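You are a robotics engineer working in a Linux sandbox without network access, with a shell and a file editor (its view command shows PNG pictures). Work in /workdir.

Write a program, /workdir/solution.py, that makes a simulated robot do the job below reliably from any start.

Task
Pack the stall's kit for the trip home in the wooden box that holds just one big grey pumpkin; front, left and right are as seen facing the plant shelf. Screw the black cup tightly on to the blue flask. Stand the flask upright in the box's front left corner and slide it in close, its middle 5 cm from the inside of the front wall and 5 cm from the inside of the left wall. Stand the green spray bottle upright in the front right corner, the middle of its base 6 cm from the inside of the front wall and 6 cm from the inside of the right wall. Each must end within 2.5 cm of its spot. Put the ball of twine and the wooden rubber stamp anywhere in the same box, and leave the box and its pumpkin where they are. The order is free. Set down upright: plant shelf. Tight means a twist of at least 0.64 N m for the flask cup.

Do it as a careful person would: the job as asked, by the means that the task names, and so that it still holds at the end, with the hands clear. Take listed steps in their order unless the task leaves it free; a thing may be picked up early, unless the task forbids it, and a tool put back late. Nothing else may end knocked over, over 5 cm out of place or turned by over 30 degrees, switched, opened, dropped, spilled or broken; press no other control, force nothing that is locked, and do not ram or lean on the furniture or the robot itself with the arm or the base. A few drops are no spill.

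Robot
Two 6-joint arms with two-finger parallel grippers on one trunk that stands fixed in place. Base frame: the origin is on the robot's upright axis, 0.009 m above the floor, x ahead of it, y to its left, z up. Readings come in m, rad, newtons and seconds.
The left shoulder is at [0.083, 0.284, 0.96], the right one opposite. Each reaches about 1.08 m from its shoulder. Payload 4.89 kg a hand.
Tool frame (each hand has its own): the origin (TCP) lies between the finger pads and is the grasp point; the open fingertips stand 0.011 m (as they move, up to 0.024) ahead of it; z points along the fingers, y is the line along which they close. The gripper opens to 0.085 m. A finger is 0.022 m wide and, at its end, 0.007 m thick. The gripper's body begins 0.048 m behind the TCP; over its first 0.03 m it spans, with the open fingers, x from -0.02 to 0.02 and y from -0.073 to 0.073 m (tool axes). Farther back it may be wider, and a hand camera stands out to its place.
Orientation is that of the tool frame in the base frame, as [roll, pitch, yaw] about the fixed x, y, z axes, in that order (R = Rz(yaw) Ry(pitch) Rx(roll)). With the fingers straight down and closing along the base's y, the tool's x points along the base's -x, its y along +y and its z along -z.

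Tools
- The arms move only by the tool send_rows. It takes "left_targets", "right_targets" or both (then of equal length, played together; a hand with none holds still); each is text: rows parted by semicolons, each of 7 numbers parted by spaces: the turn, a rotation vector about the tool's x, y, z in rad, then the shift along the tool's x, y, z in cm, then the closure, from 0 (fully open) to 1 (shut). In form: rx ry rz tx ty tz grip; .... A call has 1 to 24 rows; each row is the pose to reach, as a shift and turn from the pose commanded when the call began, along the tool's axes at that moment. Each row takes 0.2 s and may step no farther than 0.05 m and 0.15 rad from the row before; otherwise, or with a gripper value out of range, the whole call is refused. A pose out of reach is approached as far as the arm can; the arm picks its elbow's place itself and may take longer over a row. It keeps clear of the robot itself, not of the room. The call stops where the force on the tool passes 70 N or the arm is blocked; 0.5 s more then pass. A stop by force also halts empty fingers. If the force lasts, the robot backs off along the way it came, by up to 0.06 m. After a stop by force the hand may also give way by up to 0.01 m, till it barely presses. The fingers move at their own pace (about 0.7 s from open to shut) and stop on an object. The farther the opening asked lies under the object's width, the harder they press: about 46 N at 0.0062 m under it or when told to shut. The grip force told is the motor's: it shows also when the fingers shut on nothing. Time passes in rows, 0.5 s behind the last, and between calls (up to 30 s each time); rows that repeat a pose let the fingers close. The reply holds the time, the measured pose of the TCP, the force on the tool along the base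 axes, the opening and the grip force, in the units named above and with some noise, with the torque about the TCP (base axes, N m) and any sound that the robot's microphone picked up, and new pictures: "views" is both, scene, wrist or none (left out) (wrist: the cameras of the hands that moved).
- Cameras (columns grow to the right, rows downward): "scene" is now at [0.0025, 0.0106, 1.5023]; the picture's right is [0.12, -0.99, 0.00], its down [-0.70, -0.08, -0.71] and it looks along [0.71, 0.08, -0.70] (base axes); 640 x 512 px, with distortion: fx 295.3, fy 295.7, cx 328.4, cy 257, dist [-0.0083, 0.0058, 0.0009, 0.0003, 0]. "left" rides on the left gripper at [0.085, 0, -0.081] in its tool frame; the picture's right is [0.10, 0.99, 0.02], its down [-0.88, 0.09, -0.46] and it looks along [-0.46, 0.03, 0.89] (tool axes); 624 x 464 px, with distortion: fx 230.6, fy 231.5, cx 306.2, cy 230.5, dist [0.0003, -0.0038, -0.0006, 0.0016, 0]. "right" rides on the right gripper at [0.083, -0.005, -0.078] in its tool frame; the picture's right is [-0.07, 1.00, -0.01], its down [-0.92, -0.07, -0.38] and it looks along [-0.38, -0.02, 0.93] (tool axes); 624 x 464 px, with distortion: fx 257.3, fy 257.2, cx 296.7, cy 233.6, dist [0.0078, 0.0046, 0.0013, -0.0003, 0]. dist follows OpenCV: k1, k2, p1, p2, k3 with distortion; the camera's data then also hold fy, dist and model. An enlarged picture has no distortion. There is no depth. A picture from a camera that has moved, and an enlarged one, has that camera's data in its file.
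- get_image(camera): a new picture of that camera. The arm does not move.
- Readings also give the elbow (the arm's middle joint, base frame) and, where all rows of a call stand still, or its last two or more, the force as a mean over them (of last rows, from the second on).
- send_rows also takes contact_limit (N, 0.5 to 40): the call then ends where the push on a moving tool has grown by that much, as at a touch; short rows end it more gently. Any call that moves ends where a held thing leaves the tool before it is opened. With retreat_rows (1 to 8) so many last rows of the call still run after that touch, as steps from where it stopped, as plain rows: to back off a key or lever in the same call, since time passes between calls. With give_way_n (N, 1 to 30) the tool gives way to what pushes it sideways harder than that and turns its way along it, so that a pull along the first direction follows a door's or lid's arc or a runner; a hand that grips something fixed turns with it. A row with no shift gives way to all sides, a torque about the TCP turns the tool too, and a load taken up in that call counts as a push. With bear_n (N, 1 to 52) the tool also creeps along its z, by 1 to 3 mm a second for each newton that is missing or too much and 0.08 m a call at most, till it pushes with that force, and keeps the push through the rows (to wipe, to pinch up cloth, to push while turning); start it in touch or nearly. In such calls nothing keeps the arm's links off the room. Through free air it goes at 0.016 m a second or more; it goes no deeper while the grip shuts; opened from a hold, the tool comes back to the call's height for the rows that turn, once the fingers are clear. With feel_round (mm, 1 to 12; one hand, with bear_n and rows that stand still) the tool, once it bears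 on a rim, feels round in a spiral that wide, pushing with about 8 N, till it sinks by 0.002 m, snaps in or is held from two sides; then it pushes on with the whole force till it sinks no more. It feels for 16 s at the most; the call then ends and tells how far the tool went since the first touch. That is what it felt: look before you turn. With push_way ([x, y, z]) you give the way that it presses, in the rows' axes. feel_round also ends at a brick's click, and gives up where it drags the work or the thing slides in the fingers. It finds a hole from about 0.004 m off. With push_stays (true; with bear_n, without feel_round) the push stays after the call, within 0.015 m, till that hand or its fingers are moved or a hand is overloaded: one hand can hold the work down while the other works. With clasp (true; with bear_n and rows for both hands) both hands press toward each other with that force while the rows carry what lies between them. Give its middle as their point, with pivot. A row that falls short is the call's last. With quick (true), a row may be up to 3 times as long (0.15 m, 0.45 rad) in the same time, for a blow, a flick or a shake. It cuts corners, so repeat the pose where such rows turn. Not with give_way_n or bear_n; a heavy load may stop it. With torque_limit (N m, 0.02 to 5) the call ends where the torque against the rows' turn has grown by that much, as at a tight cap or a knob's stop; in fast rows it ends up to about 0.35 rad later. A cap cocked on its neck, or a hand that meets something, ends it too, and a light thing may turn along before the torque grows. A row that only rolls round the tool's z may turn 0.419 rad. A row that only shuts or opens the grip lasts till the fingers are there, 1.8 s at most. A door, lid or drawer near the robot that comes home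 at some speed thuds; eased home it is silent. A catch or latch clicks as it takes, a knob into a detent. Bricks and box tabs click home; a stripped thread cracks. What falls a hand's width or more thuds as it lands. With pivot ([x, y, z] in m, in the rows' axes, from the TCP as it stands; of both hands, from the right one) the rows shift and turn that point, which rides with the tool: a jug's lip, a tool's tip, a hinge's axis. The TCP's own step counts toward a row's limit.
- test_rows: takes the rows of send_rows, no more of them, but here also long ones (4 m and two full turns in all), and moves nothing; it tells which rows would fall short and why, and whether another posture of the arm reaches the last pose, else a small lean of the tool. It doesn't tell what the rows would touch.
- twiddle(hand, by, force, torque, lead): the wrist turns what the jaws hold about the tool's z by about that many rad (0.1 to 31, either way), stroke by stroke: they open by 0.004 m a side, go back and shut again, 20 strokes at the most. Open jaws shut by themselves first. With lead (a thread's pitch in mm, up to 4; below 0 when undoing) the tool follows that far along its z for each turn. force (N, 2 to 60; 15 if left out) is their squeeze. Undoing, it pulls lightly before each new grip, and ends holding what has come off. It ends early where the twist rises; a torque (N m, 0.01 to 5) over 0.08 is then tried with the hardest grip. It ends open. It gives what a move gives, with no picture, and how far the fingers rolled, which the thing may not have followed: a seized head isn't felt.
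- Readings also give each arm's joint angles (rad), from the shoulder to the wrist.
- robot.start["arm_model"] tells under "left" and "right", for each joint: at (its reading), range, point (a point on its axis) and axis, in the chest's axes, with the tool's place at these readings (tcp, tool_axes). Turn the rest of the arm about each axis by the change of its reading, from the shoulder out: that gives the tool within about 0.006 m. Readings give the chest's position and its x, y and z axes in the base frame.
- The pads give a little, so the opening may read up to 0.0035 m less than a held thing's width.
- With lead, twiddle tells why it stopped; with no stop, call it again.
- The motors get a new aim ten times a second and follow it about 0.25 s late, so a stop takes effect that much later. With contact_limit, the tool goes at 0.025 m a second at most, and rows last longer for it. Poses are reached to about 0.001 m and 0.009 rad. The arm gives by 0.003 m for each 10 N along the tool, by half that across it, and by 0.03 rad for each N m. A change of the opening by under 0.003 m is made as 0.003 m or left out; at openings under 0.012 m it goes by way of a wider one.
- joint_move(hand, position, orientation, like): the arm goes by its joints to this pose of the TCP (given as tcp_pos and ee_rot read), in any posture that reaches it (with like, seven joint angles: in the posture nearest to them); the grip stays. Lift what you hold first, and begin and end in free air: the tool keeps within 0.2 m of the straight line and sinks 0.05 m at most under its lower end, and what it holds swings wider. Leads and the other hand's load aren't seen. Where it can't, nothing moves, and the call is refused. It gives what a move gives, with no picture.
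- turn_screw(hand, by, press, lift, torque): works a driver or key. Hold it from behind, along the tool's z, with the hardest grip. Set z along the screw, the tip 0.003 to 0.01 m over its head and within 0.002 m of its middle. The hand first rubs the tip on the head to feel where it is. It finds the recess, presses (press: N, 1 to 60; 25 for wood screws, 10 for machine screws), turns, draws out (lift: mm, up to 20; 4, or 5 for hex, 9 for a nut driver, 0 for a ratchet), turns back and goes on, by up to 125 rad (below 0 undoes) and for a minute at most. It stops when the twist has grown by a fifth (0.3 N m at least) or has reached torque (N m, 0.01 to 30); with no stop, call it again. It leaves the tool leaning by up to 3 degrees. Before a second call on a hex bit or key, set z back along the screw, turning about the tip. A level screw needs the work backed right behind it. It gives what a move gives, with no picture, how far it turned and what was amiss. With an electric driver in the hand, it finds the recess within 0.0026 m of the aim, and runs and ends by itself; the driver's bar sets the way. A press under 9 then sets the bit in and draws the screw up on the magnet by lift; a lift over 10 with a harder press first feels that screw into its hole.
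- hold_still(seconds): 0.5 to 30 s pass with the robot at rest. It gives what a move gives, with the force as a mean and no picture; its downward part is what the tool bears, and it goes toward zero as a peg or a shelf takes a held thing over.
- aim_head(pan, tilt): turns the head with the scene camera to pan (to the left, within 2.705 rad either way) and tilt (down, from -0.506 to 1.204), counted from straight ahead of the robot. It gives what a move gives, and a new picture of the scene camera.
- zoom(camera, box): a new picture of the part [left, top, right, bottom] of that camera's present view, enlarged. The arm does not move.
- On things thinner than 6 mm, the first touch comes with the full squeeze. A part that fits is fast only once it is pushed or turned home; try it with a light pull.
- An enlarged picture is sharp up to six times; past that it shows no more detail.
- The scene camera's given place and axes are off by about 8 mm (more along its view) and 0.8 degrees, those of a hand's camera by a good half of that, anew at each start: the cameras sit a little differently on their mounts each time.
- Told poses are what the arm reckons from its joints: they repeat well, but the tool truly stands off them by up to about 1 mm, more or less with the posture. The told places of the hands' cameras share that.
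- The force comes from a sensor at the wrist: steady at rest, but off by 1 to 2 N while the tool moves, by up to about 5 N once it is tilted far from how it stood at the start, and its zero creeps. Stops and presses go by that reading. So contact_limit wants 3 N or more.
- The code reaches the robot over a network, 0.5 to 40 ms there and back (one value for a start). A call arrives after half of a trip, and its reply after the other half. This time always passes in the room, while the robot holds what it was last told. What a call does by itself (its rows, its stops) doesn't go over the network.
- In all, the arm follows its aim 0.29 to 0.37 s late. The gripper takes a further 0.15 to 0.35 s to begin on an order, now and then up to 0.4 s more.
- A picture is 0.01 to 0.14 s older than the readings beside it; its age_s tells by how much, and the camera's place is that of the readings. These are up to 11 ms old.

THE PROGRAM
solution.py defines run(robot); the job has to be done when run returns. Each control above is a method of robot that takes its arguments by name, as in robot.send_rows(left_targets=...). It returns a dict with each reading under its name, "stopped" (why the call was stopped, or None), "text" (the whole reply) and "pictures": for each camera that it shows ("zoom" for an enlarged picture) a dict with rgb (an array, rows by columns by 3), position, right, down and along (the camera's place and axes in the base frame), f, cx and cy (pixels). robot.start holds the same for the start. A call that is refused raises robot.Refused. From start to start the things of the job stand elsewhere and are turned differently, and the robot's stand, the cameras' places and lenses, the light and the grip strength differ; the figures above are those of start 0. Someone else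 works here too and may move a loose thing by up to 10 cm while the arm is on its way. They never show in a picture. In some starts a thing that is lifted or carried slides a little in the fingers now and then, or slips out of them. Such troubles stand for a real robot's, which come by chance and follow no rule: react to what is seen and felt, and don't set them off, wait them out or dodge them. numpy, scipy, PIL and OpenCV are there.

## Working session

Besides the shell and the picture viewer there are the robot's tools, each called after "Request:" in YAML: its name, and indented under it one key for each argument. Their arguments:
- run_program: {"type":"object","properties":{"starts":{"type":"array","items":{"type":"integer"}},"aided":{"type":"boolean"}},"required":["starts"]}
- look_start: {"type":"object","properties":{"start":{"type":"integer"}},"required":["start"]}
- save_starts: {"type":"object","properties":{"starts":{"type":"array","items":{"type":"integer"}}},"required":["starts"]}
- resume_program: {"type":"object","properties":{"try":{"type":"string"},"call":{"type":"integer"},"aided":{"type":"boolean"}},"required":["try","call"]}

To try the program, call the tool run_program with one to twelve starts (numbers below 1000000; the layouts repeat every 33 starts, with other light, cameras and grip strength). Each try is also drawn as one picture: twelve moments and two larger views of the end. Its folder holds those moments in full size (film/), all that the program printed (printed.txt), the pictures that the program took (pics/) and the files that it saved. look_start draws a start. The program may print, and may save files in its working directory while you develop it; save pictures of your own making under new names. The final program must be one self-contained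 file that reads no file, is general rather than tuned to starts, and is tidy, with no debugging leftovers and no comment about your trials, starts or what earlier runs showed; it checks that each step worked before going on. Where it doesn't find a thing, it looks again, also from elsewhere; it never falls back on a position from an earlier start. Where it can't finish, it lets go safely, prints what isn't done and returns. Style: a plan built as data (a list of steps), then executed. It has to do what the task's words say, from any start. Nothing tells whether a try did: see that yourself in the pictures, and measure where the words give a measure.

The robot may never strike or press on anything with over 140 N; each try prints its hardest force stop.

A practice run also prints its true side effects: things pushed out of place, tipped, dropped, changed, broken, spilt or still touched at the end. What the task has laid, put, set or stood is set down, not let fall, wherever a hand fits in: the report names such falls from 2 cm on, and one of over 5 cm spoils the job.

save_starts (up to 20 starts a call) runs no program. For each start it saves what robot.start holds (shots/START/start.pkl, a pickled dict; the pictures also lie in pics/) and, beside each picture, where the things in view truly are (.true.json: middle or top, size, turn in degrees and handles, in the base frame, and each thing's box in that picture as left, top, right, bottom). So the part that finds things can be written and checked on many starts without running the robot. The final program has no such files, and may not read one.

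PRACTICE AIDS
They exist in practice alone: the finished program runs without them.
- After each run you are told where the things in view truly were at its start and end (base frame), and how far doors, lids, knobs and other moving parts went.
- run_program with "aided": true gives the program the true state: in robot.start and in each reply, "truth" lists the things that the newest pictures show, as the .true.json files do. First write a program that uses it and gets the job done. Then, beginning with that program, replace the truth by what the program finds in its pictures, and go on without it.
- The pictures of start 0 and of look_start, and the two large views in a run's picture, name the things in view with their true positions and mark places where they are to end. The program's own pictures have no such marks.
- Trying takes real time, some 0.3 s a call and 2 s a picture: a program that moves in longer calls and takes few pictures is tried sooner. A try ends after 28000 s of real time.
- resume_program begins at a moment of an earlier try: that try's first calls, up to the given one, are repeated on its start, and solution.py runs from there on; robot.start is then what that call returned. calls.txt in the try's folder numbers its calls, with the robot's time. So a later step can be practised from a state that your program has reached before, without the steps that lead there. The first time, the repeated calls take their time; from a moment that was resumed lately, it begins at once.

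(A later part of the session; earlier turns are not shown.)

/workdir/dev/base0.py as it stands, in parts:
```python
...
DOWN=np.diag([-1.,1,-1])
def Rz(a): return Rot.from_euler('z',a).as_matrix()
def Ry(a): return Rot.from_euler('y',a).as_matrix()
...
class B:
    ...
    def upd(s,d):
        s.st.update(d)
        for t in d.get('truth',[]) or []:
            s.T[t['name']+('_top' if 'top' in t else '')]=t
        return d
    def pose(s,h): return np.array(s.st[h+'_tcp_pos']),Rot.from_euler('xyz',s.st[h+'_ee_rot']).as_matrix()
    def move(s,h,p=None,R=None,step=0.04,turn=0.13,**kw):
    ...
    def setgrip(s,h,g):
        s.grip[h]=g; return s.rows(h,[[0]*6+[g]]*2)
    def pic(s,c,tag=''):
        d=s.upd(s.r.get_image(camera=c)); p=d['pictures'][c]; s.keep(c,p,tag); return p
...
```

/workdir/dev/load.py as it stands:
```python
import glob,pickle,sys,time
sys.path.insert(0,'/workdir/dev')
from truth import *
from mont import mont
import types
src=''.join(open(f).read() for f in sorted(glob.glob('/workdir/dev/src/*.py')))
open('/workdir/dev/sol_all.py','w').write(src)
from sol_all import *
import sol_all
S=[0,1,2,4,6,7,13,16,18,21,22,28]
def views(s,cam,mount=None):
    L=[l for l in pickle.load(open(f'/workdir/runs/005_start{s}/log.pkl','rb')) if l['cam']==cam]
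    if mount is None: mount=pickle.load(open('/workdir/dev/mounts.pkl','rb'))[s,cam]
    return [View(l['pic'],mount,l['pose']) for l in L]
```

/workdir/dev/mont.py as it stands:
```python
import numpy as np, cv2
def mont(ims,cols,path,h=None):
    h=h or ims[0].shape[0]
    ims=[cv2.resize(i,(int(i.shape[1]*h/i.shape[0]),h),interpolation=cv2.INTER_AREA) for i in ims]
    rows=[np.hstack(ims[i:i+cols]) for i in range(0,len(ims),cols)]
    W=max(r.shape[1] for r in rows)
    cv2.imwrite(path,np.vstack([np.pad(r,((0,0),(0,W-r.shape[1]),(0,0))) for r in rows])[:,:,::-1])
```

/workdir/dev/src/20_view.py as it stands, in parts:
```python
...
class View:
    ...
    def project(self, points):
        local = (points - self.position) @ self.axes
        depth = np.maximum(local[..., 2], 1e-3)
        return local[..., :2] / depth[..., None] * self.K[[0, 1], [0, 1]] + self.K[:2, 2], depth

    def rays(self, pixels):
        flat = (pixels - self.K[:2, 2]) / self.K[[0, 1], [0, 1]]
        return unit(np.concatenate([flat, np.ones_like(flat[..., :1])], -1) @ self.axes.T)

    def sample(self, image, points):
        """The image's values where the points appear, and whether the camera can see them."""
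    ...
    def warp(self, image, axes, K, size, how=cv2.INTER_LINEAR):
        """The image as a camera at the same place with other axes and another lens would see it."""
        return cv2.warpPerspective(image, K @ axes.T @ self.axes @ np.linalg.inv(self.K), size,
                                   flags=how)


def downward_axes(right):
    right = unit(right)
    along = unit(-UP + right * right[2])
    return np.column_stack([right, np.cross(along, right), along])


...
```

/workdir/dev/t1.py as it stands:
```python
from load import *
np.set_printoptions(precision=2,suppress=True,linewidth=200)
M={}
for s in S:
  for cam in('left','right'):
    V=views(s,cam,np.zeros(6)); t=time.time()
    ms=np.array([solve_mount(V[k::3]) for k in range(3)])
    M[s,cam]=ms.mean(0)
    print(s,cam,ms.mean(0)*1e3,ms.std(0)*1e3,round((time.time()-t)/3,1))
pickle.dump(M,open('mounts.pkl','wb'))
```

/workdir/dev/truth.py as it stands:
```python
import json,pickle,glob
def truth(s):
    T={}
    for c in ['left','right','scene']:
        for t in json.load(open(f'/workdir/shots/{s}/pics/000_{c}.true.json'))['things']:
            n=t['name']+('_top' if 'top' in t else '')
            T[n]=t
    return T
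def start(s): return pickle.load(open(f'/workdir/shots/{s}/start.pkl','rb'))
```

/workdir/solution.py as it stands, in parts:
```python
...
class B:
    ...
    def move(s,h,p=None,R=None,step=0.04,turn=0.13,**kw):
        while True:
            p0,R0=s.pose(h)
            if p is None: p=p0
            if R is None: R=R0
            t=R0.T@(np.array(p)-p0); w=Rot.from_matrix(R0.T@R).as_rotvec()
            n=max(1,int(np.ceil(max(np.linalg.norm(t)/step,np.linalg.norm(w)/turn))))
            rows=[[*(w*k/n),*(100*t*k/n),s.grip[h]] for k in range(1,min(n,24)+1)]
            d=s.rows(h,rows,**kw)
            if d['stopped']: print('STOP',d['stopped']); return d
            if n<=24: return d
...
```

```bash
cd /workdir/dev; cat > src/30_stereo.py <<'E'


def pair_points(first, second):
    """Surface points and their colours, by stereo between two pictures taken side by side."""
    base = second.position - first.position
    axes = downward_axes(base)
    span, focal, size, shifts = np.linalg.norm(base), 1.3 * first.K[0, 0], 720, 112
    middle = first.rays(np.array(first.clear.shape[::-1]) * [0.5, 0.42]) @ axes
    centre = size / 2 - focal * middle[:2] / middle[2] + [shifts, 0]
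    K = np.array([[focal, 0, centre[0]], [0, focal, centre[1]], [0, 0, 1]])
    shape = (size + shifts, size)
    images = [view.warp(view.rgb, axes, K, shape, cv2.INTER_CUBIC) for view in (first, second)]
    masks = [cv2.erode(view.warp(view.clear, axes, K, shape, cv2.INTER_NEAREST), np.ones((7, 7)))
             for view in (first, second)]
    matcher = cv2.StereoSGBM_create(0, shifts, 5, P1=300, P2=1800, disp12MaxDiff=1, preFilterCap=31,
                                    uniquenessRatio=8, speckleWindowSize=40, speckleRange=1,
                                    mode=cv2.STEREO_SGBM_MODE_HH4)
    disparity = matcher.compute(*images) / 16.0
    v, u = np.nonzero((disparity > focal * span / 2.0) & (masks[0] > 0))
    keep = masks[1][v, np.maximum(u - disparity[v, u].astype(int), 0)] > 0
    v, u = v[keep], u[keep]
    local = np.column_stack([u - centre[0], v - centre[1], np.full(len(u), focal)])
    return first.position + (local * (span / disparity[v, u])[:, None]) @ axes.T, images[0][v, u]
E
cat > t2.py <<'E'
from load import *
def station(V):
    ref=V[0]; axes=downward_axes(np.array([0,1.,0]))
    C=[pair_points(V[a],V[b]) for a,b in((0,1),(0,2))]
    P,c=C[0]; Q=C[1][0]
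    px,d=ref.project(Q); D=np.zeros(ref.clear.shape,np.float32); px=np.rint(px).astype(int); D[px[:,1].clip(0,463),px[:,0].clip(0,623)]=d
    o,seen=ref.sample(D,P); d=ref.project(P)[1]
    ok=seen&(abs(o-d)<0.04*d*d)
    return ref.position+(P[ok]-ref.position)*((o+d)/2/d)[ok,None],c[ok]
def hm(P,c,z0,x0=.38,x1=1.0,y0=-.05,y1=.75,res=.002):
    i=((P[:,0]-x0)/res).astype(int); j=((P[:,1]-y0)/res).astype(int); n,m=int((x1-x0)/res),int((y1-y0)/res)
    ok=(i>=0)&(i<n)&(j>=0)&(j<m); o=np.argsort(P[ok,2]); i,j,z,c=i[ok][o],j[ok][o],P[ok,2][o],c[ok][o]
    H=np.zeros((n,m)); H[i,j]=z; C=np.zeros((n,m,3),np.uint8); C[i,j]=c
    im=cv2.applyColorMap((np.clip((H-z0+.02)/.16,0,1)*255).astype(np.uint8),cv2.COLORMAP_TURBO)[:,:,::-1].copy(); im[H==0]=0; im[H>z0+.14]=255
    return im[::-1,::-1],C[::-1,::-1]
if __name__=='__main__':
  ims=[]
  for s in S[:12]:
    V=views(s,'left'); t=time.time()
    cl=[station(V[k*3:k*3+3]) for k in range(6)]
    z0=truth(s)['flask cup']['foot_top_z'][0]
    print(s,time.time()-t,[round(1e3*np.median(P[abs(P[:,2]-z0)<.02,2]-z0),1) for P,c in cl])
    a,b=hm(np.concatenate([c[0] for c in cl]),np.concatenate([c[1] for c in cl]),z0)
    ims+=[a]
  mont(ims,4,'a.png')
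E
python3 t2.py | sed 's/np.float64//g'
```

```text
0 2.435335159301758 [(-7.2), (-8.9), (-4.9), (-16.8), (-6.7), (-5.5)]
1 2.353050470352173 [(-4.8), (1.0), (-4.9), (-15.1), (-0.5), (1.1)]
2 2.211968421936035 [(-2.3), (3.4), (-5.1), (-8.9), (1.4), (2.2)]
4 2.139068365097046 [(-13.0), (1.9), (-1.8), (0.0), (4.7), (-6.9)]
6 2.2973217964172363 [(-4.3), (0.3), (2.3), (-5.4), (5.1), (0.6)]
7 2.1835410594940186 [(-11.3), (-4.5), (-5.6), (-13.2), (-5.2), (-9.8)]
13 2.2084662914276123 [(-11.6), (-0.9), (-5.0), (-5.0), (-1.5), (-6.0)]
16 2.280115842819214 [(-3.2), (0.4), (-0.7), (-7.3), (-2.9), (-5.4)]
18 2.1583759784698486 [(-4.5), (0.7), (-1.3), (-3.5), (0.0), (-2.9)]
21 2.2658560276031494 [(-16.5), (-13.0), (-4.0), (0.2), (-13.0), (-1.0)]
22 2.297464609146118 [(0.5), (3.2), (-2.9), (-1.3), (-1.7), (-3.7)]
28 2.3235461711883545 [(2.4), (-2.3), (-2.4), (-1.2), (-0.2), (-2.3)]
```

View /workdir/dev/a.png

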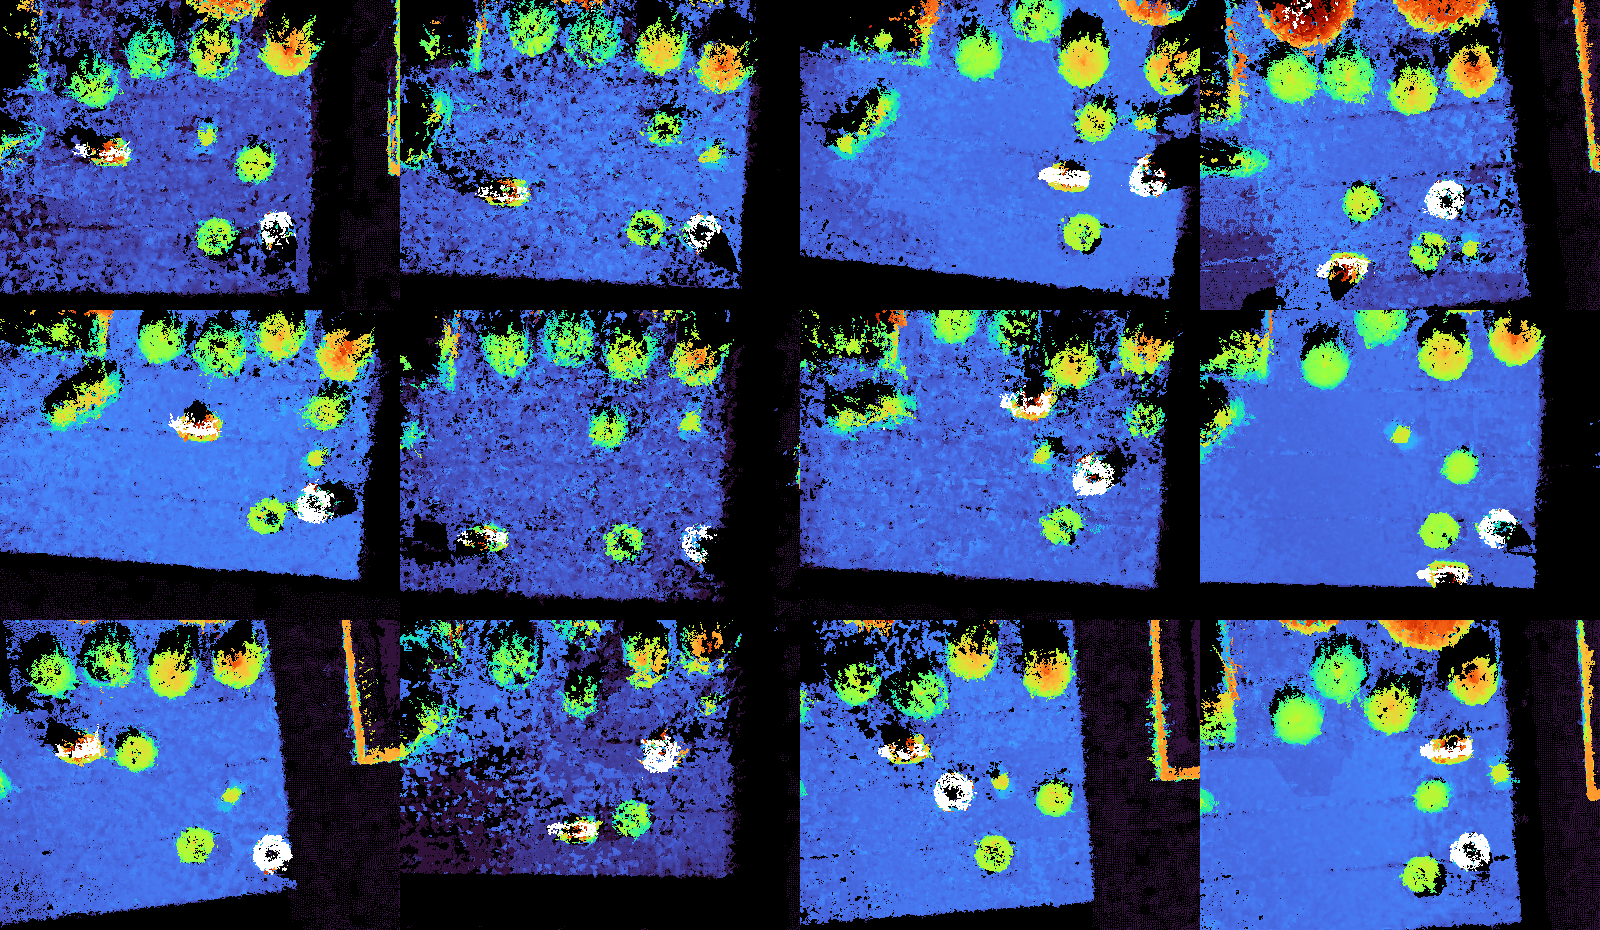

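```bash
cd /workdir/dev; python3 -c "
import pickle
for s in [0,1,2,4,6,7,13,16,18,21,22,28]:
    L=pickle.load(open(f'/workdir/runs/005_start{s}/log.pkl','rb')); print(s,[l['pic']['age_s'] for l in L[:4]])
"; cd ..; sed -i 's/            d=s.rows(h,rows,\*\*kw)/            if kw.get("views") and n<=24:\n                s.rows(h,rows); return s.rows(h,[[0]*6+[s.grip[h]]],**kw)\n            d=s.rows(h,rows,**kw)/' solution.py; grep -n "views" solution.py
```

```text
0 [0.09, 0.095, 0.091, 0.101]
1 [0.092, 0.088, 0.085, 0.097]
2 [0.045, 0.036, 0.054, 0.036]
4 [0.087, 0.074, 0.085, 0.099]
6 [0.05, 0.04, 0.03, 0.025]
7 [0.069, 0.077, 0.084, 0.06]
13 [0.075, 0.084, 0.093, 0.073]
16 [0.044, 0.031, 0.037, 0.026]
18 [0.019, 0.023, 0.026, 0.026]
21 [0.11, 0.12, 0.12, 0.104]
22 [0.018, 0.042, 0.033, 0.023]
28 [0.028, 0.013, 0.028, 0.016]
24:            if kw.get("views") and n<=24:
49:            d=b.move(h,[x+dx,y+dy,z],ori(psi,phi),step=.048,turn=.145,views='wrist'); b.keep(h,d['pictures'][h],k)
```

Request:
run_program:
  starts: [0,7,21]
  aided: true

```text
start 0: the program ran to its end; ended at 85 s after 70 calls; force stops 0; side effects: none; picture: runs/006_start0/film.png
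truly, at the start (base frame, m): flask cup middle [0.528, 0.32, 0.784], turned -90.0 degrees; vacuum flask middle [0.539, 0.199, 0.877], turned -154.0 degrees; left wooden box top [0.906, -0.194, 0.72], turned -90.0 degrees; plant mister middle [0.695, 0.542, 0.863], turned -90.0 degrees; twine ball middle [0.672, 0.238, 0.787], turned 45.0 degrees; left wooden box middle [0.908, -0.193, 0.778], turned -90.0 degrees; rubber stamp middle [0.726, 0.338, 0.79], turned -11.0 degrees; plant mister trigger middle [0.695, 0.572, 0.931], turned to -0.0 degrees (shut 0.0, open 20.0)
truly, at the end (base frame, m): flask cup middle [0.528, 0.32, 0.784], turned -90.0 degrees; vacuum flask middle [0.539, 0.199, 0.877], turned -154.0 degrees; left wooden box top [0.906, -0.194, 0.72], turned -90.0 degrees; plant mister middle [0.695, 0.542, 0.863], turned -90.0 degrees; twine ball middle [0.672, 0.238, 0.787], turned 45.0 degrees; left wooden box middle [0.908, -0.193, 0.778], turned -90.0 degrees; rubber stamp middle [0.726, 0.338, 0.79], turned -11.0 degrees; plant mister trigger middle [0.695, 0.572, 0.931], turned to -0.0 degrees (shut 0.0, open 20.0)
truly, parts that move: plant mister trigger turns from 0 (shut) to 20 (open) degrees: -0 at the start, -0 to -0 on the way, -0 at the end; shop scale tare button slides from 0 (shut) to 2 (open) mm: -0 at the start, -0 to -0 on the way, -0 at the end

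start 7: the program ran to its end; ended at 86 s after 70 calls; force stops 0; side effects: none; picture: runs/006_start7/film.png
truly, at the start (base frame, m): flask cup middle [0.536, 0.302, 0.797], turned -92.0 degrees; vacuum flask middle [0.532, 0.151, 0.891], turned 59.0 degrees; left wooden box top [0.896, -0.225, 0.733], turned -92.0 degrees; plant mister middle [0.544, 0.584, 0.877], turned -92.0 degrees; twine ball middle [0.761, 0.333, 0.798], turned 72.0 degrees; left wooden box middle [0.898, -0.224, 0.791], turned -92.0 degrees; rubber stamp middle [0.773, 0.171, 0.803], turned 179.0 degrees; plant mister trigger middle [0.545, 0.615, 0.945], turned to -0.0 degrees (shut 0.0, open 20.0)
truly, at the end (base frame, m): flask cup middle [0.536, 0.302, 0.797], turned -92.0 degrees; vacuum flask middle [0.532, 0.151, 0.891], turned 59.0 degrees; left wooden box top [0.896, -0.225, 0.733], turned -92.0 degrees; plant mister middle [0.544, 0.584, 0.877], turned -92.0 degrees; twine ball middle [0.761, 0.333, 0.798], turned 72.0 degrees; left wooden box middle [0.898, -0.224, 0.791], turned -92.0 degrees; rubber stamp middle [0.773, 0.171, 0.803], turned 179.0 degrees; plant mister trigger middle [0.545, 0.615, 0.945], turned to -0.0 degrees (shut 0.0, open 20.0); small pumpkin middle [0.674, -0.636, 0.84], turned 124.0 degrees
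truly, parts that move: plant mister trigger turns from 0 (shut) to 20 (open) degrees: -0 at the start, -0 to -0 on the way, -0 at the end; shop scale tare button slides from 0 (shut) to 2 (open) mm: -0 at the start, -0 to -0 on the way, -0 at the end

start 21: the program ran to its end; ended at 89 s after 70 calls; force stops 0; side effects: none; picture: runs/006_start21/film.png
truly, at the start (base frame, m): flask cup middle [0.601, 0.284, 0.792], turned -91.0 degrees; vacuum flask middle [0.733, 0.233, 0.885], turned -17.0 degrees; left wooden box top [0.972, -0.234, 0.728], turned -91.0 degrees; plant mister middle [0.58, 0.401, 0.871], turned -91.0 degrees; twine ball middle [0.84, 0.386, 0.795], turned -105.0 degrees; left wooden box middle [0.974, -0.234, 0.786], turned -91.0 degrees; rubber stamp middle [0.823, 0.134, 0.798], turned -68.0 degrees; plant mister trigger middle [0.58, 0.432, 0.939], turned to -0.0 degrees (shut 0.0, open 20.0)
truly, at the end (base frame, m): flask cup middle [0.601, 0.284, 0.792], turned -91.0 degrees; vacuum flask middle [0.733, 0.233, 0.885], turned -17.0 degrees; left wooden box top [0.972, -0.234, 0.728], turned -91.0 degrees; plant mister middle [0.58, 0.401, 0.871], turned -91.0 degrees; twine ball middle [0.84, 0.386, 0.795], turned -105.0 degrees; left wooden box middle [0.974, -0.234, 0.786], turned -91.0 degrees; rubber stamp middle [0.823, 0.134, 0.798], turned -68.0 degrees; plant mister trigger middle [0.58, 0.432, 0.939], turned to -0.0 degrees (shut 0.0, open 20.0)
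truly, parts that move: plant mister trigger turns from 0 (shut) to 20 (open) degrees: -0 at the start, -0 to -0 on the way, -0 at the end; shop scale tare button slides from 0 (shut) to 2 (open) mm: -0 at the start, -0 to -0 on the way, -0 at the end
```

```bash
cd /workdir/dev; sed -i 's/^S=.*/import os\nRUN=os.environ.get("RUN","005"); S=sorted(int(p.split("start")[-1]) for p in glob.glob(f"\/workdir\/runs\/{RUN}_start*"))/; s/runs\/005_start/runs\/{RUN}_start/; s/open(.\/workdir\/dev\/mounts.pkl.,/open(f"\/workdir\/dev\/mounts{RUN}.pkl",/' load.py; mv mounts.pkl mounts005.pkl; sed -i "s/'mounts.pkl'/f'mounts{RUN}.pkl'/" t1.py; RUN=006 python3 t1.py; RUN=006 python3 t2.py | sed 's/np.float64//g'
```

```text
0 left [ 0.29  2.89  3.44 -0.27  0.63  9.98] [0.08 0.16 0.33 0.23 0.15 0.24] 0.8
0 right [-5.34 -4.69 -2.67 -5.1   0.46 -2.85] [0.05 0.2  0.26 0.04 0.29 0.45] 0.7
7 left [ 6.75  1.12  5.18 -7.86  2.91 -0.62] [0.05 0.31 0.3  0.3  0.13 0.37] 0.8
7 right [-2.82  1.17  6.87 -3.27  2.64  2.63] [0.02 0.13 0.31 0.06 0.38 0.79] 0.7
21 left [-1.3  -2.46  1.04  1.18  5.08 -0.21] [0.11 0.07 0.29 0.13 0.16 0.29] 0.8
21 right [-7.84  3.08  0.69 -6.07  7.97 -7.31] [0.11 0.1  0.28 0.12 0.27 0.77] 0.7
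0 2.393601894378662 [(2.0), (-2.2), (-3.3), (0.8), (-1.3), (-0.3)]
7 2.27732253074646 [(4.4), (-0.1), (0.8), (0.2), (1.2), (0.5)]
21 2.263697385787964 [(-2.5), (2.0), (-1.9), (-0.4), (0.5), (-1.2)]
```

```bash
cd /workdir
cat dev/base0.py > solution.py; cat >> solution.py <<'E'
def ori(psi,phi): return Rz(psi)@Ry(-phi)@DOWN
N=['vacuum flask','plant mister','twine ball','rubber stamp','flask cup']
def run(robot):
    b=B(robot); last={n:np.array(b.T[n]['centre']) for n in N}
    def rep(tag,n,d):
        known=('time','left','right','chest','head','stopped in row')
        t=b.T[n]; p=b.pose('left')[0]
        print(n[-6:],tag,d['time'],np.round(t['centre']-p,3),'tilt',t['tilt'],'foot',t['foot_top_z'][0],'w',d['left_gripper_width'],d['left_grip_force'],'F',d['left_force'],(d['stopped'] or '')[:90],[l for l in d['text'].split('\n') if not l.startswith(known)] or '')
        for m in N:
            c=np.array(b.T[m]['centre'])
            if np.linalg.norm(c-last[m])>.008 and (m!=n or not b.grip['left']): print('MOVED',m,np.round(c-last[m],3),b.T[m]['yaw'],b.T[m]['tilt'],'during',n,tag)
            last[m]=c
        return d
    b.move('right',[.45,-.3,1.2],ori(0.8,0.3))
    z0=b.T['flask cup']['foot_top_z'][0]
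    for n,h in zip(N,(.225,.195,.034,.056,.036)):
        top=b.T[n]['size'][2]
        psi=np.radians(b.T[n]['yaw']) if n=='plant mister' else 0
        if n in('twine ball','rubber stamp'): psi=2.3 if n=='twine ball' else -2.3
        R=ori(psi,0.17 if top<.1 and n!='flask cup' and 0 else 0)
        for z in (.36,top+.10,top+.04,top+.035):
            c=b.T[n]['centre']; rep(f'app{z:.2f}',n,b.move('left',[c[0],c[1],z0+z],R,views='wrist'))
        c=b.T[n]['centre']; d=rep('down',n,b.move('left',[c[0],c[1],z0+h],R,contact_limit=5))
        if not d['stopped']:
            rep('grip',n,b.setgrip('left',1)); ok=True
            for tag,o in (('lift3',(0,0,.03)),('lift',(0,0,.12)),('c1',(0.02,0,.13)),('c2',(-0.01,0.0,.10)),('c3',(0,0,.13)),('low',(0,0,.03))):
                d=rep(tag,n,b.move('left',np.array([c[0],c[1],z0+h])+o,R,step=.015))
                if d['stopped']: ok=False; b.pic('left'); b.pic('scene'); rep('after',n,b.upd(robot.hold_still(seconds=2))); break
            if ok: rep('set',n,b.move('left',[c[0],c[1],z0+h-.01],R,step=.002,contact_limit=4))
            rep('open',n,b.setgrip('left',0))
        rep('away',n,b.move('left',[c[0],c[1],z0+.36],R,views='both'))
E
```

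```text
(no output)
```

Request:
run_program:
  starts: [7,40,73,11,44,77,15,48,81,30]
  aided: true

```text
start 7: the program ran to its end; ended at 680 s after 594 calls; force stops 0; side effects: none; picture: runs/007_start7/film.png
truly, at the start (base frame, m): flask cup middle [0.536, 0.302, 0.797], turned -92.0 degrees; vacuum flask middle [0.532, 0.151, 0.891], turned 59.0 degrees; left wooden box top [0.896, -0.225, 0.733], turned -92.0 degrees; plant mister middle [0.544, 0.584, 0.877], turned -92.0 degrees; twine ball middle [0.761, 0.333, 0.798], turned 72.0 degrees; left wooden box middle [0.898, -0.224, 0.791], turned -92.0 degrees; rubber stamp middle [0.773, 0.171, 0.803], turned 179.0 degrees; plant mister trigger middle [0.545, 0.615, 0.945], turned to -0.0 degrees (shut 0.0, open 20.0)
truly, at the end (base frame, m): flask cup middle [0.537, 0.302, 0.797], turned -92.0 degrees; vacuum flask middle [0.532, 0.152, 0.891], turned 59.0 degrees; left wooden box top [0.896, -0.225, 0.733], turned -92.0 degrees; plant mister middle [0.544, 0.586, 0.877], turned -92.0 degrees; twine ball middle [0.761, 0.333, 0.798], turned 72.0 degrees; left wooden box middle [0.898, -0.224, 0.791], turned -92.0 degrees; rubber stamp middle [0.776, 0.169, 0.803], turned -180.0 degrees; plant mister trigger middle [0.545, 0.616, 0.945], turned to -0.0 degrees (shut 0.0, open 20.0)
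truly, parts that move: plant mister trigger turns from 0 (shut) to 20 (open) degrees: -0 at the start, -0 to -0 on the way, -0 at the end; shop scale tare button slides from 0 (shut) to 2 (open) mm: -0 at the start, -0 to -0 on the way, -0 at the end
 0.1]  
 stamp c2 638.2 [ 0.     0.    -0.017] tilt 0 foot 0.864 w 0.0309 81.9 F [-0.1, -1.1, -0.5]  
 stamp c3 639.4 [ 0.     0.001 -0.016] tilt 0 foot 0.895 w 0.0309 81.8 F [0.0, -0.5, -0.5]  
 stamp low 641.4 [ 0.001  0.    -0.017] tilt 0 foot 0.794 w 0.0309 81.7 F [0.3, -0.6, 0.2]  
STOP stopped in row 18 (left hand): the force on the tool changed by as much as was asked; the commanded pose now lies on the row's line, as far along as the tool got
 stamp set 645.6 [ 0.001  0.001 -0.017] tilt 0 foot 0.764 w 0.0309 81.3 F [0.2, -0.5, 0.2] stopped in row 18 (left hand): the force on the tool changed by as much as was asked; the  
 stamp open 647.4 [ 0.001  0.    -0.016] tilt 0 foot 0.764 w 0.0853 0.0 F [-0.1, -1.1, -0.2]  
 stamp away 649.6 [-0.    -0.001 -0.322] tilt 0 foot 0.764 w 0.0853 0.0 F [0.3, -0.5, 0.2]  
sk cup app0.36 654.0 [-0.    -0.    -0.327] tilt 0 foot 0.764 w 0.0853 0.0 F [0.6, -1.2, 0.3]  
sk cup app0.17 655.8 [ 0.001  0.    -0.133] tilt 0 foot 0.764 w 0.0853 0.0 F [0.3, -0.6, 0.2]  
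sk cup app0.11 656.8 [-0.    -0.001 -0.073] tilt 0 foot 0.764 w 0.0853 0.1 F [-0.1, -0.8, 0.4]  
sk cup app0.10 657.7 [ 0.     0.    -0.068] tilt 0 foot 0.764 w 0.0853 0.1 F [-0.3, -0.6, 0.6]  
sk cup down 660.9 [ 0.    -0.    -0.003] tilt 0 foot 0.764 w 0.0853 0.0 F [0.6, -1.0, 0.5]  
sk cup grip 663.2 [ 0.    -0.    -0.003] tilt 0 foot 0.764 w 0.0734 80.3 F [0.2, -0.9, 0.7]  
sk cup lift3 664.2 [ 0.001 -0.    -0.004] tilt 0 foot 0.793 w 0.0734 79.6 F [-0.2, -1.0, 0.0]  
sk cup lift 666.2 [ 0.    -0.001 -0.002] tilt 1 foot 0.884 w 0.0734 79.7 F [0.3, -0.6, -0.5]  
sk cup c1 667.3 [ 0.001 -0.    -0.003] tilt 1 foot 0.893 w 0.0734 79.7 F [-0.4, -0.9, -0.3]  
sk cup c2 668.5 [ 0.    -0.    -0.003] tilt 0 foot 0.864 w 0.0734 79.7 F [0.7, -0.5, -0.3]  
sk cup c3 669.7 [ 0.    -0.    -0.003] tilt 0 foot 0.894 w 0.0734 80.2 F [0.4, -0.2, -0.7]  
sk cup low 671.8 [ 0.001 -0.    -0.003] tilt 0 foot 0.794 w 0.0734 79.6 F [0.2, -0.8, 0.0]  
STOP stopped in row 18 (left hand): the force on the tool changed by as much as was asked; the commanded pose now lies on the row's line, as far along as the tool got
sk cup set 675.9 [ 0.001  0.001 -0.002] tilt 0 foot 0.764 w 0.0734 80.2 F [0.6, -0.6, 1.3] stopped in row 18 (left hand): the force on the tool changed by as much as was asked; the  
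sk cup open 677.3 [ 0.001  0.001 -0.003] tilt 0 foot 0.764 w 0.0853 0.0 F [0.6, -0.4, 0.7]  
sk cup away 679.8 [ 0.002  0.001 -0.327] tilt 0 foot 0.764 w 0.0853 0.1 F [0.2, -0.5, -0.1]

start 40: the program ran to its end; ended at 526 s after 437 calls; force stops 0; side effects: none; picture: runs/007_start40/film.png
truly, at the start (base frame, m): flask cup middle [0.536, 0.302, 0.797], turned -92.0 degrees; vacuum flask middle [0.532, 0.151, 0.891], turned 59.0 degrees; left wooden box top [0.895, -0.225, 0.733], turned -92.0 degrees; plant mister middle [0.544, 0.584, 0.877], turned -92.0 degrees; twine ball middle [0.761, 0.333, 0.798], turned 72.0 degrees; left wooden box middle [0.898, -0.224, 0.791], turned -92.0 degrees; rubber stamp middle [0.773, 0.171, 0.803], turned 179.0 degrees; plant mister trigger middle [0.545, 0.615, 0.945], turned to -0.0 degrees (shut 0.0, open 20.0)
truly, at the end (base frame, m): flask cup middle [0.536, 0.301, 0.797], turned -93.0 degrees; vacuum flask middle [0.533, 0.151, 0.891], turned 59.0 degrees; left wooden box top [0.895, -0.225, 0.733], turned -92.0 degrees; plant mister middle [0.547, 0.585, 0.877], turned -92.0 degrees; twine ball middle [0.761, 0.333, 0.798], turned 72.0 degrees; left wooden box middle [0.898, -0.224, 0.791], turned -92.0 degrees; rubber stamp middle [0.775, 0.17, 0.803], turned -179.0 degrees; plant mister trigger middle [0.549, 0.616, 0.945], turned to -0.0 degrees (shut 0.0, open 20.0)
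truly, parts that move: plant mister trigger turns from 0 (shut) to 20 (open) degrees: -0 at the start, -0 to -0 on the way, -0 at the end; shop scale tare button slides from 0 (shut) to 2 (open) mm: -0 at the start, -0 to -0 on the way, -0 at the end
308 58.7 F [-0.2, 1.0, -0.4]  
 stamp c2 485.0 [-0.    -0.    -0.016] tilt 0 foot 0.865 w 0.0308 58.3 F [0.4, 1.2, -0.2]  
 stamp c3 486.3 [ 0.    -0.    -0.017] tilt 1 foot 0.894 w 0.0308 58.9 F [0.1, 0.5, 0.0]  
 stamp low 488.3 [ 0.     0.    -0.017] tilt 0 foot 0.793 w 0.0308 58.7 F [0.2, 1.0, 0.3]  
STOP stopped in row 18 (left hand): the force on the tool changed by as much as was asked; the commanded pose now lies on the row's line, as far along as the tool got
 stamp set 492.6 [ 0.001  0.    -0.017] tilt 0 foot 0.764 w 0.0308 58.9 F [-0.2, 1.0, 1.4] stopped in row 18 (left hand): the force on the tool changed by as much as was asked; the  
 stamp open 494.2 [ 0.001 -0.    -0.017] tilt 0 foot 0.764 w 0.0853 0.2 F [0.3, 0.6, 0.3]  
 stamp away 496.4 [ 0.002  0.001 -0.321] tilt 0 foot 0.764 w 0.0853 0.1 F [0.3, 1.3, -0.1]  
sk cup app0.36 500.7 [-0.    -0.    -0.327] tilt 0 foot 0.764 w 0.0853 0.1 F [0.0, 1.6, -0.1]  
sk cup app0.17 502.5 [ 0.001  0.    -0.133] tilt 0 foot 0.764 w 0.0853 0.1 F [0.2, 0.6, 0.5]  
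sk cup app0.11 503.5 [-0.    -0.    -0.074] tilt 0 foot 0.764 w 0.0853 0.1 F [0.3, 0.8, 0.4]  
sk cup app0.10 504.4 [-0.     0.001 -0.068] tilt 0 foot 0.764 w 0.0853 0.0 F [0.1, 1.3, -0.1]  
sk cup down 507.6 [-0.     0.    -0.003] tilt 0 foot 0.764 w 0.0853 0.1 F [0.3, 0.9, 0.8]  
sk cup grip 509.7 [-0.     0.    -0.003] tilt 0 foot 0.764 w 0.0736 58.5 F [0.4, 0.7, 0.4]  
sk cup lift3 510.8 [ 0.     0.    -0.003] tilt 1 foot 0.793 w 0.0736 58.4 F [0.8, 0.9, -0.1]  
sk cup lift 512.8 [ 0.    -0.    -0.002] tilt 0 foot 0.884 w 0.0736 57.7 F [0.5, 0.8, -0.4]  
sk cup c1 513.8 [ 0.    -0.001 -0.002] tilt 0 foot 0.894 w 0.0736 58.0 F [0.0, 1.0, -0.2]  
sk cup c2 515.1 [-0.    -0.001 -0.003] tilt 1 foot 0.864 w 0.0736 58.3 F [0.7, 0.2, 0.0]  
sk cup c3 516.3 [ 0.     0.    -0.003] tilt 1 foot 0.893 w 0.0736 57.7 F [-0.4, 0.8, 0.0]  
sk cup low 518.4 [-0.    -0.001 -0.003] tilt 0 foot 0.794 w 0.0736 57.9 F [-0.3, 0.5, -0.1]  
STOP stopped in row 18 (left hand): the force on the tool changed by as much as was asked; the commanded pose now lies on the row's line, as far along as the tool got
sk cup set 522.5 [ 0.    -0.001 -0.002] tilt 0 foot 0.764 w 0.0736 57.9 F [0.3, 0.8, 0.7] stopped in row 18 (left hand): the force on the tool changed by as much as was asked; the  
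sk cup open 524.0 [-0.001 -0.001 -0.003] tilt 0 foot 0.764 w 0.0853 0.0 F [-0.3, 0.3, 0.6]  
sk cup away 526.5 [-0.    -0.001 -0.327] tilt 0 foot 0.764 w 0.0853 0.1 F [0.3, 0.7, 0.4]

start 73: the program ran to its end; ended at 737 s after 639 calls; force stops 0; side effects: none; picture: runs/007_start73/film.png
truly, at the start (base frame, m): flask cup middle [0.536, 0.302, 0.797], turned -92.0 degrees; vacuum flask middle [0.532, 0.151, 0.891], turned 59.0 degrees; left wooden box top [0.895, -0.225, 0.733], turned -92.0 degrees; plant mister middle [0.544, 0.584, 0.877], turned -92.0 degrees; twine ball middle [0.761, 0.333, 0.798], turned 72.0 degrees; left wooden box middle [0.898, -0.224, 0.791], turned -92.0 degrees; rubber stamp middle [0.773, 0.171, 0.803], turned 179.0 degrees; plant mister trigger middle [0.545, 0.615, 0.945], turned to -0.0 degrees (shut 0.0, open 20.0)
truly, at the end (base frame, m): flask cup middle [0.537, 0.302, 0.797], turned -91.0 degrees; vacuum flask middle [0.533, 0.15, 0.891], turned 59.0 degrees; left wooden box top [0.895, -0.225, 0.733], turned -92.0 degrees; plant mister middle [0.543, 0.583, 0.877], turned -92.0 degrees; twine ball middle [0.761, 0.333, 0.798], turned 72.0 degrees; left wooden box middle [0.898, -0.224, 0.791], turned -92.0 degrees; rubber stamp middle [0.777, 0.171, 0.803], turned 180.0 degrees; plant mister trigger middle [0.544, 0.613, 0.945], turned to -0.0 degrees (shut 0.0, open 20.0)
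truly, parts that move: plant mister trigger turns from 0 (shut) to 20 (open) degrees: -0 at the start, -0 to -0 on the way, -0 at the end; shop scale tare button slides from 0 (shut) to 2 (open) mm: -0 at the start, -0 to -0 on the way, -0 at the end
0.1, 0.0]  
 stamp c2 694.6 [-0.     0.001 -0.017] tilt 0 foot 0.865 w 0.0304 31.8 F [-0.3, 0.3, 0.2]  
 stamp c3 695.8 [ 0.     0.    -0.017] tilt 0 foot 0.894 w 0.0304 32.1 F [-0.5, 0.5, -0.1]  
 stamp low 697.9 [-0.     0.    -0.016] tilt 0 foot 0.794 w 0.03 31.6 F [-0.3, 0.0, 0.4]  
STOP stopped in row 19 (left hand): the force on the tool changed by as much as was asked; the commanded pose now lies on the row's line, as far along as the tool got
 stamp set 702.1 [ 0.    -0.    -0.017] tilt 0 foot 0.764 w 0.03 31.5 F [-0.3, 0.2, 1.2] stopped in row 19 (left hand): the force on the tool changed by as much as was asked; the  
 stamp open 704.2 [ 0.001 -0.001 -0.017] tilt 0 foot 0.764 w 0.0848 0.0 F [-0.4, -0.1, 0.8]  
 stamp away 706.6 [ 0.003 -0.    -0.321] tilt 0 foot 0.764 w 0.0848 0.0 F [0.1, -0.2, 0.4]  
sk cup app0.36 710.9 [ 0.     0.    -0.327] tilt 0 foot 0.764 w 0.0848 0.2 F [-0.2, -0.1, 0.0]  
sk cup app0.17 712.5 [ 0.    -0.001 -0.133] tilt 0 foot 0.764 w 0.0848 0.1 F [-0.1, -0.4, 1.1]  
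sk cup app0.11 713.6 [-0.     0.    -0.074] tilt 0 foot 0.764 w 0.0848 0.1 F [-0.3, 0.0, 0.7]  
sk cup app0.10 714.5 [ 0.     0.    -0.068] tilt 0 foot 0.764 w 0.0848 0.0 F [-0.1, 0.1, 1.0]  
sk cup down 717.7 [ 0.     0.    -0.003] tilt 0 foot 0.764 w 0.0848 0.0 F [-0.5, -0.2, 0.9]  
sk cup grip 720.0 [ 0.     0.    -0.003] tilt 0 foot 0.764 w 0.0736 32.1 F [-0.6, -0.1, 0.7]  
sk cup lift3 721.0 [ 0.     0.    -0.003] tilt 0 foot 0.793 w 0.0736 31.4 F [-0.4, 0.5, -0.8]  
sk cup lift 723.1 [ 0.001  0.    -0.003] tilt 0 foot 0.884 w 0.0736 31.5 F [-0.3, 0.1, -0.6]  
sk cup c1 724.1 [ 0.001  0.    -0.004] tilt 0 foot 0.893 w 0.0736 31.8 F [-0.7, -0.1, -0.1]  
sk cup c2 725.4 [-0.     0.    -0.003] tilt 0 foot 0.864 w 0.0736 31.4 F [-0.3, -0.1, 0.1]  
sk cup c3 726.6 [ 0.001 -0.    -0.004] tilt 0 foot 0.894 w 0.0736 31.6 F [-0.6, 0.2, -0.6]  
sk cup low 728.7 [ 0.     0.    -0.004] tilt 0 foot 0.793 w 0.0736 31.9 F [-0.4, 0.3, 0.3]  
STOP stopped in row 17 (left hand): the force on the tool changed by as much as was asked; the commanded pose now lies on the row's line, as far along as the tool got
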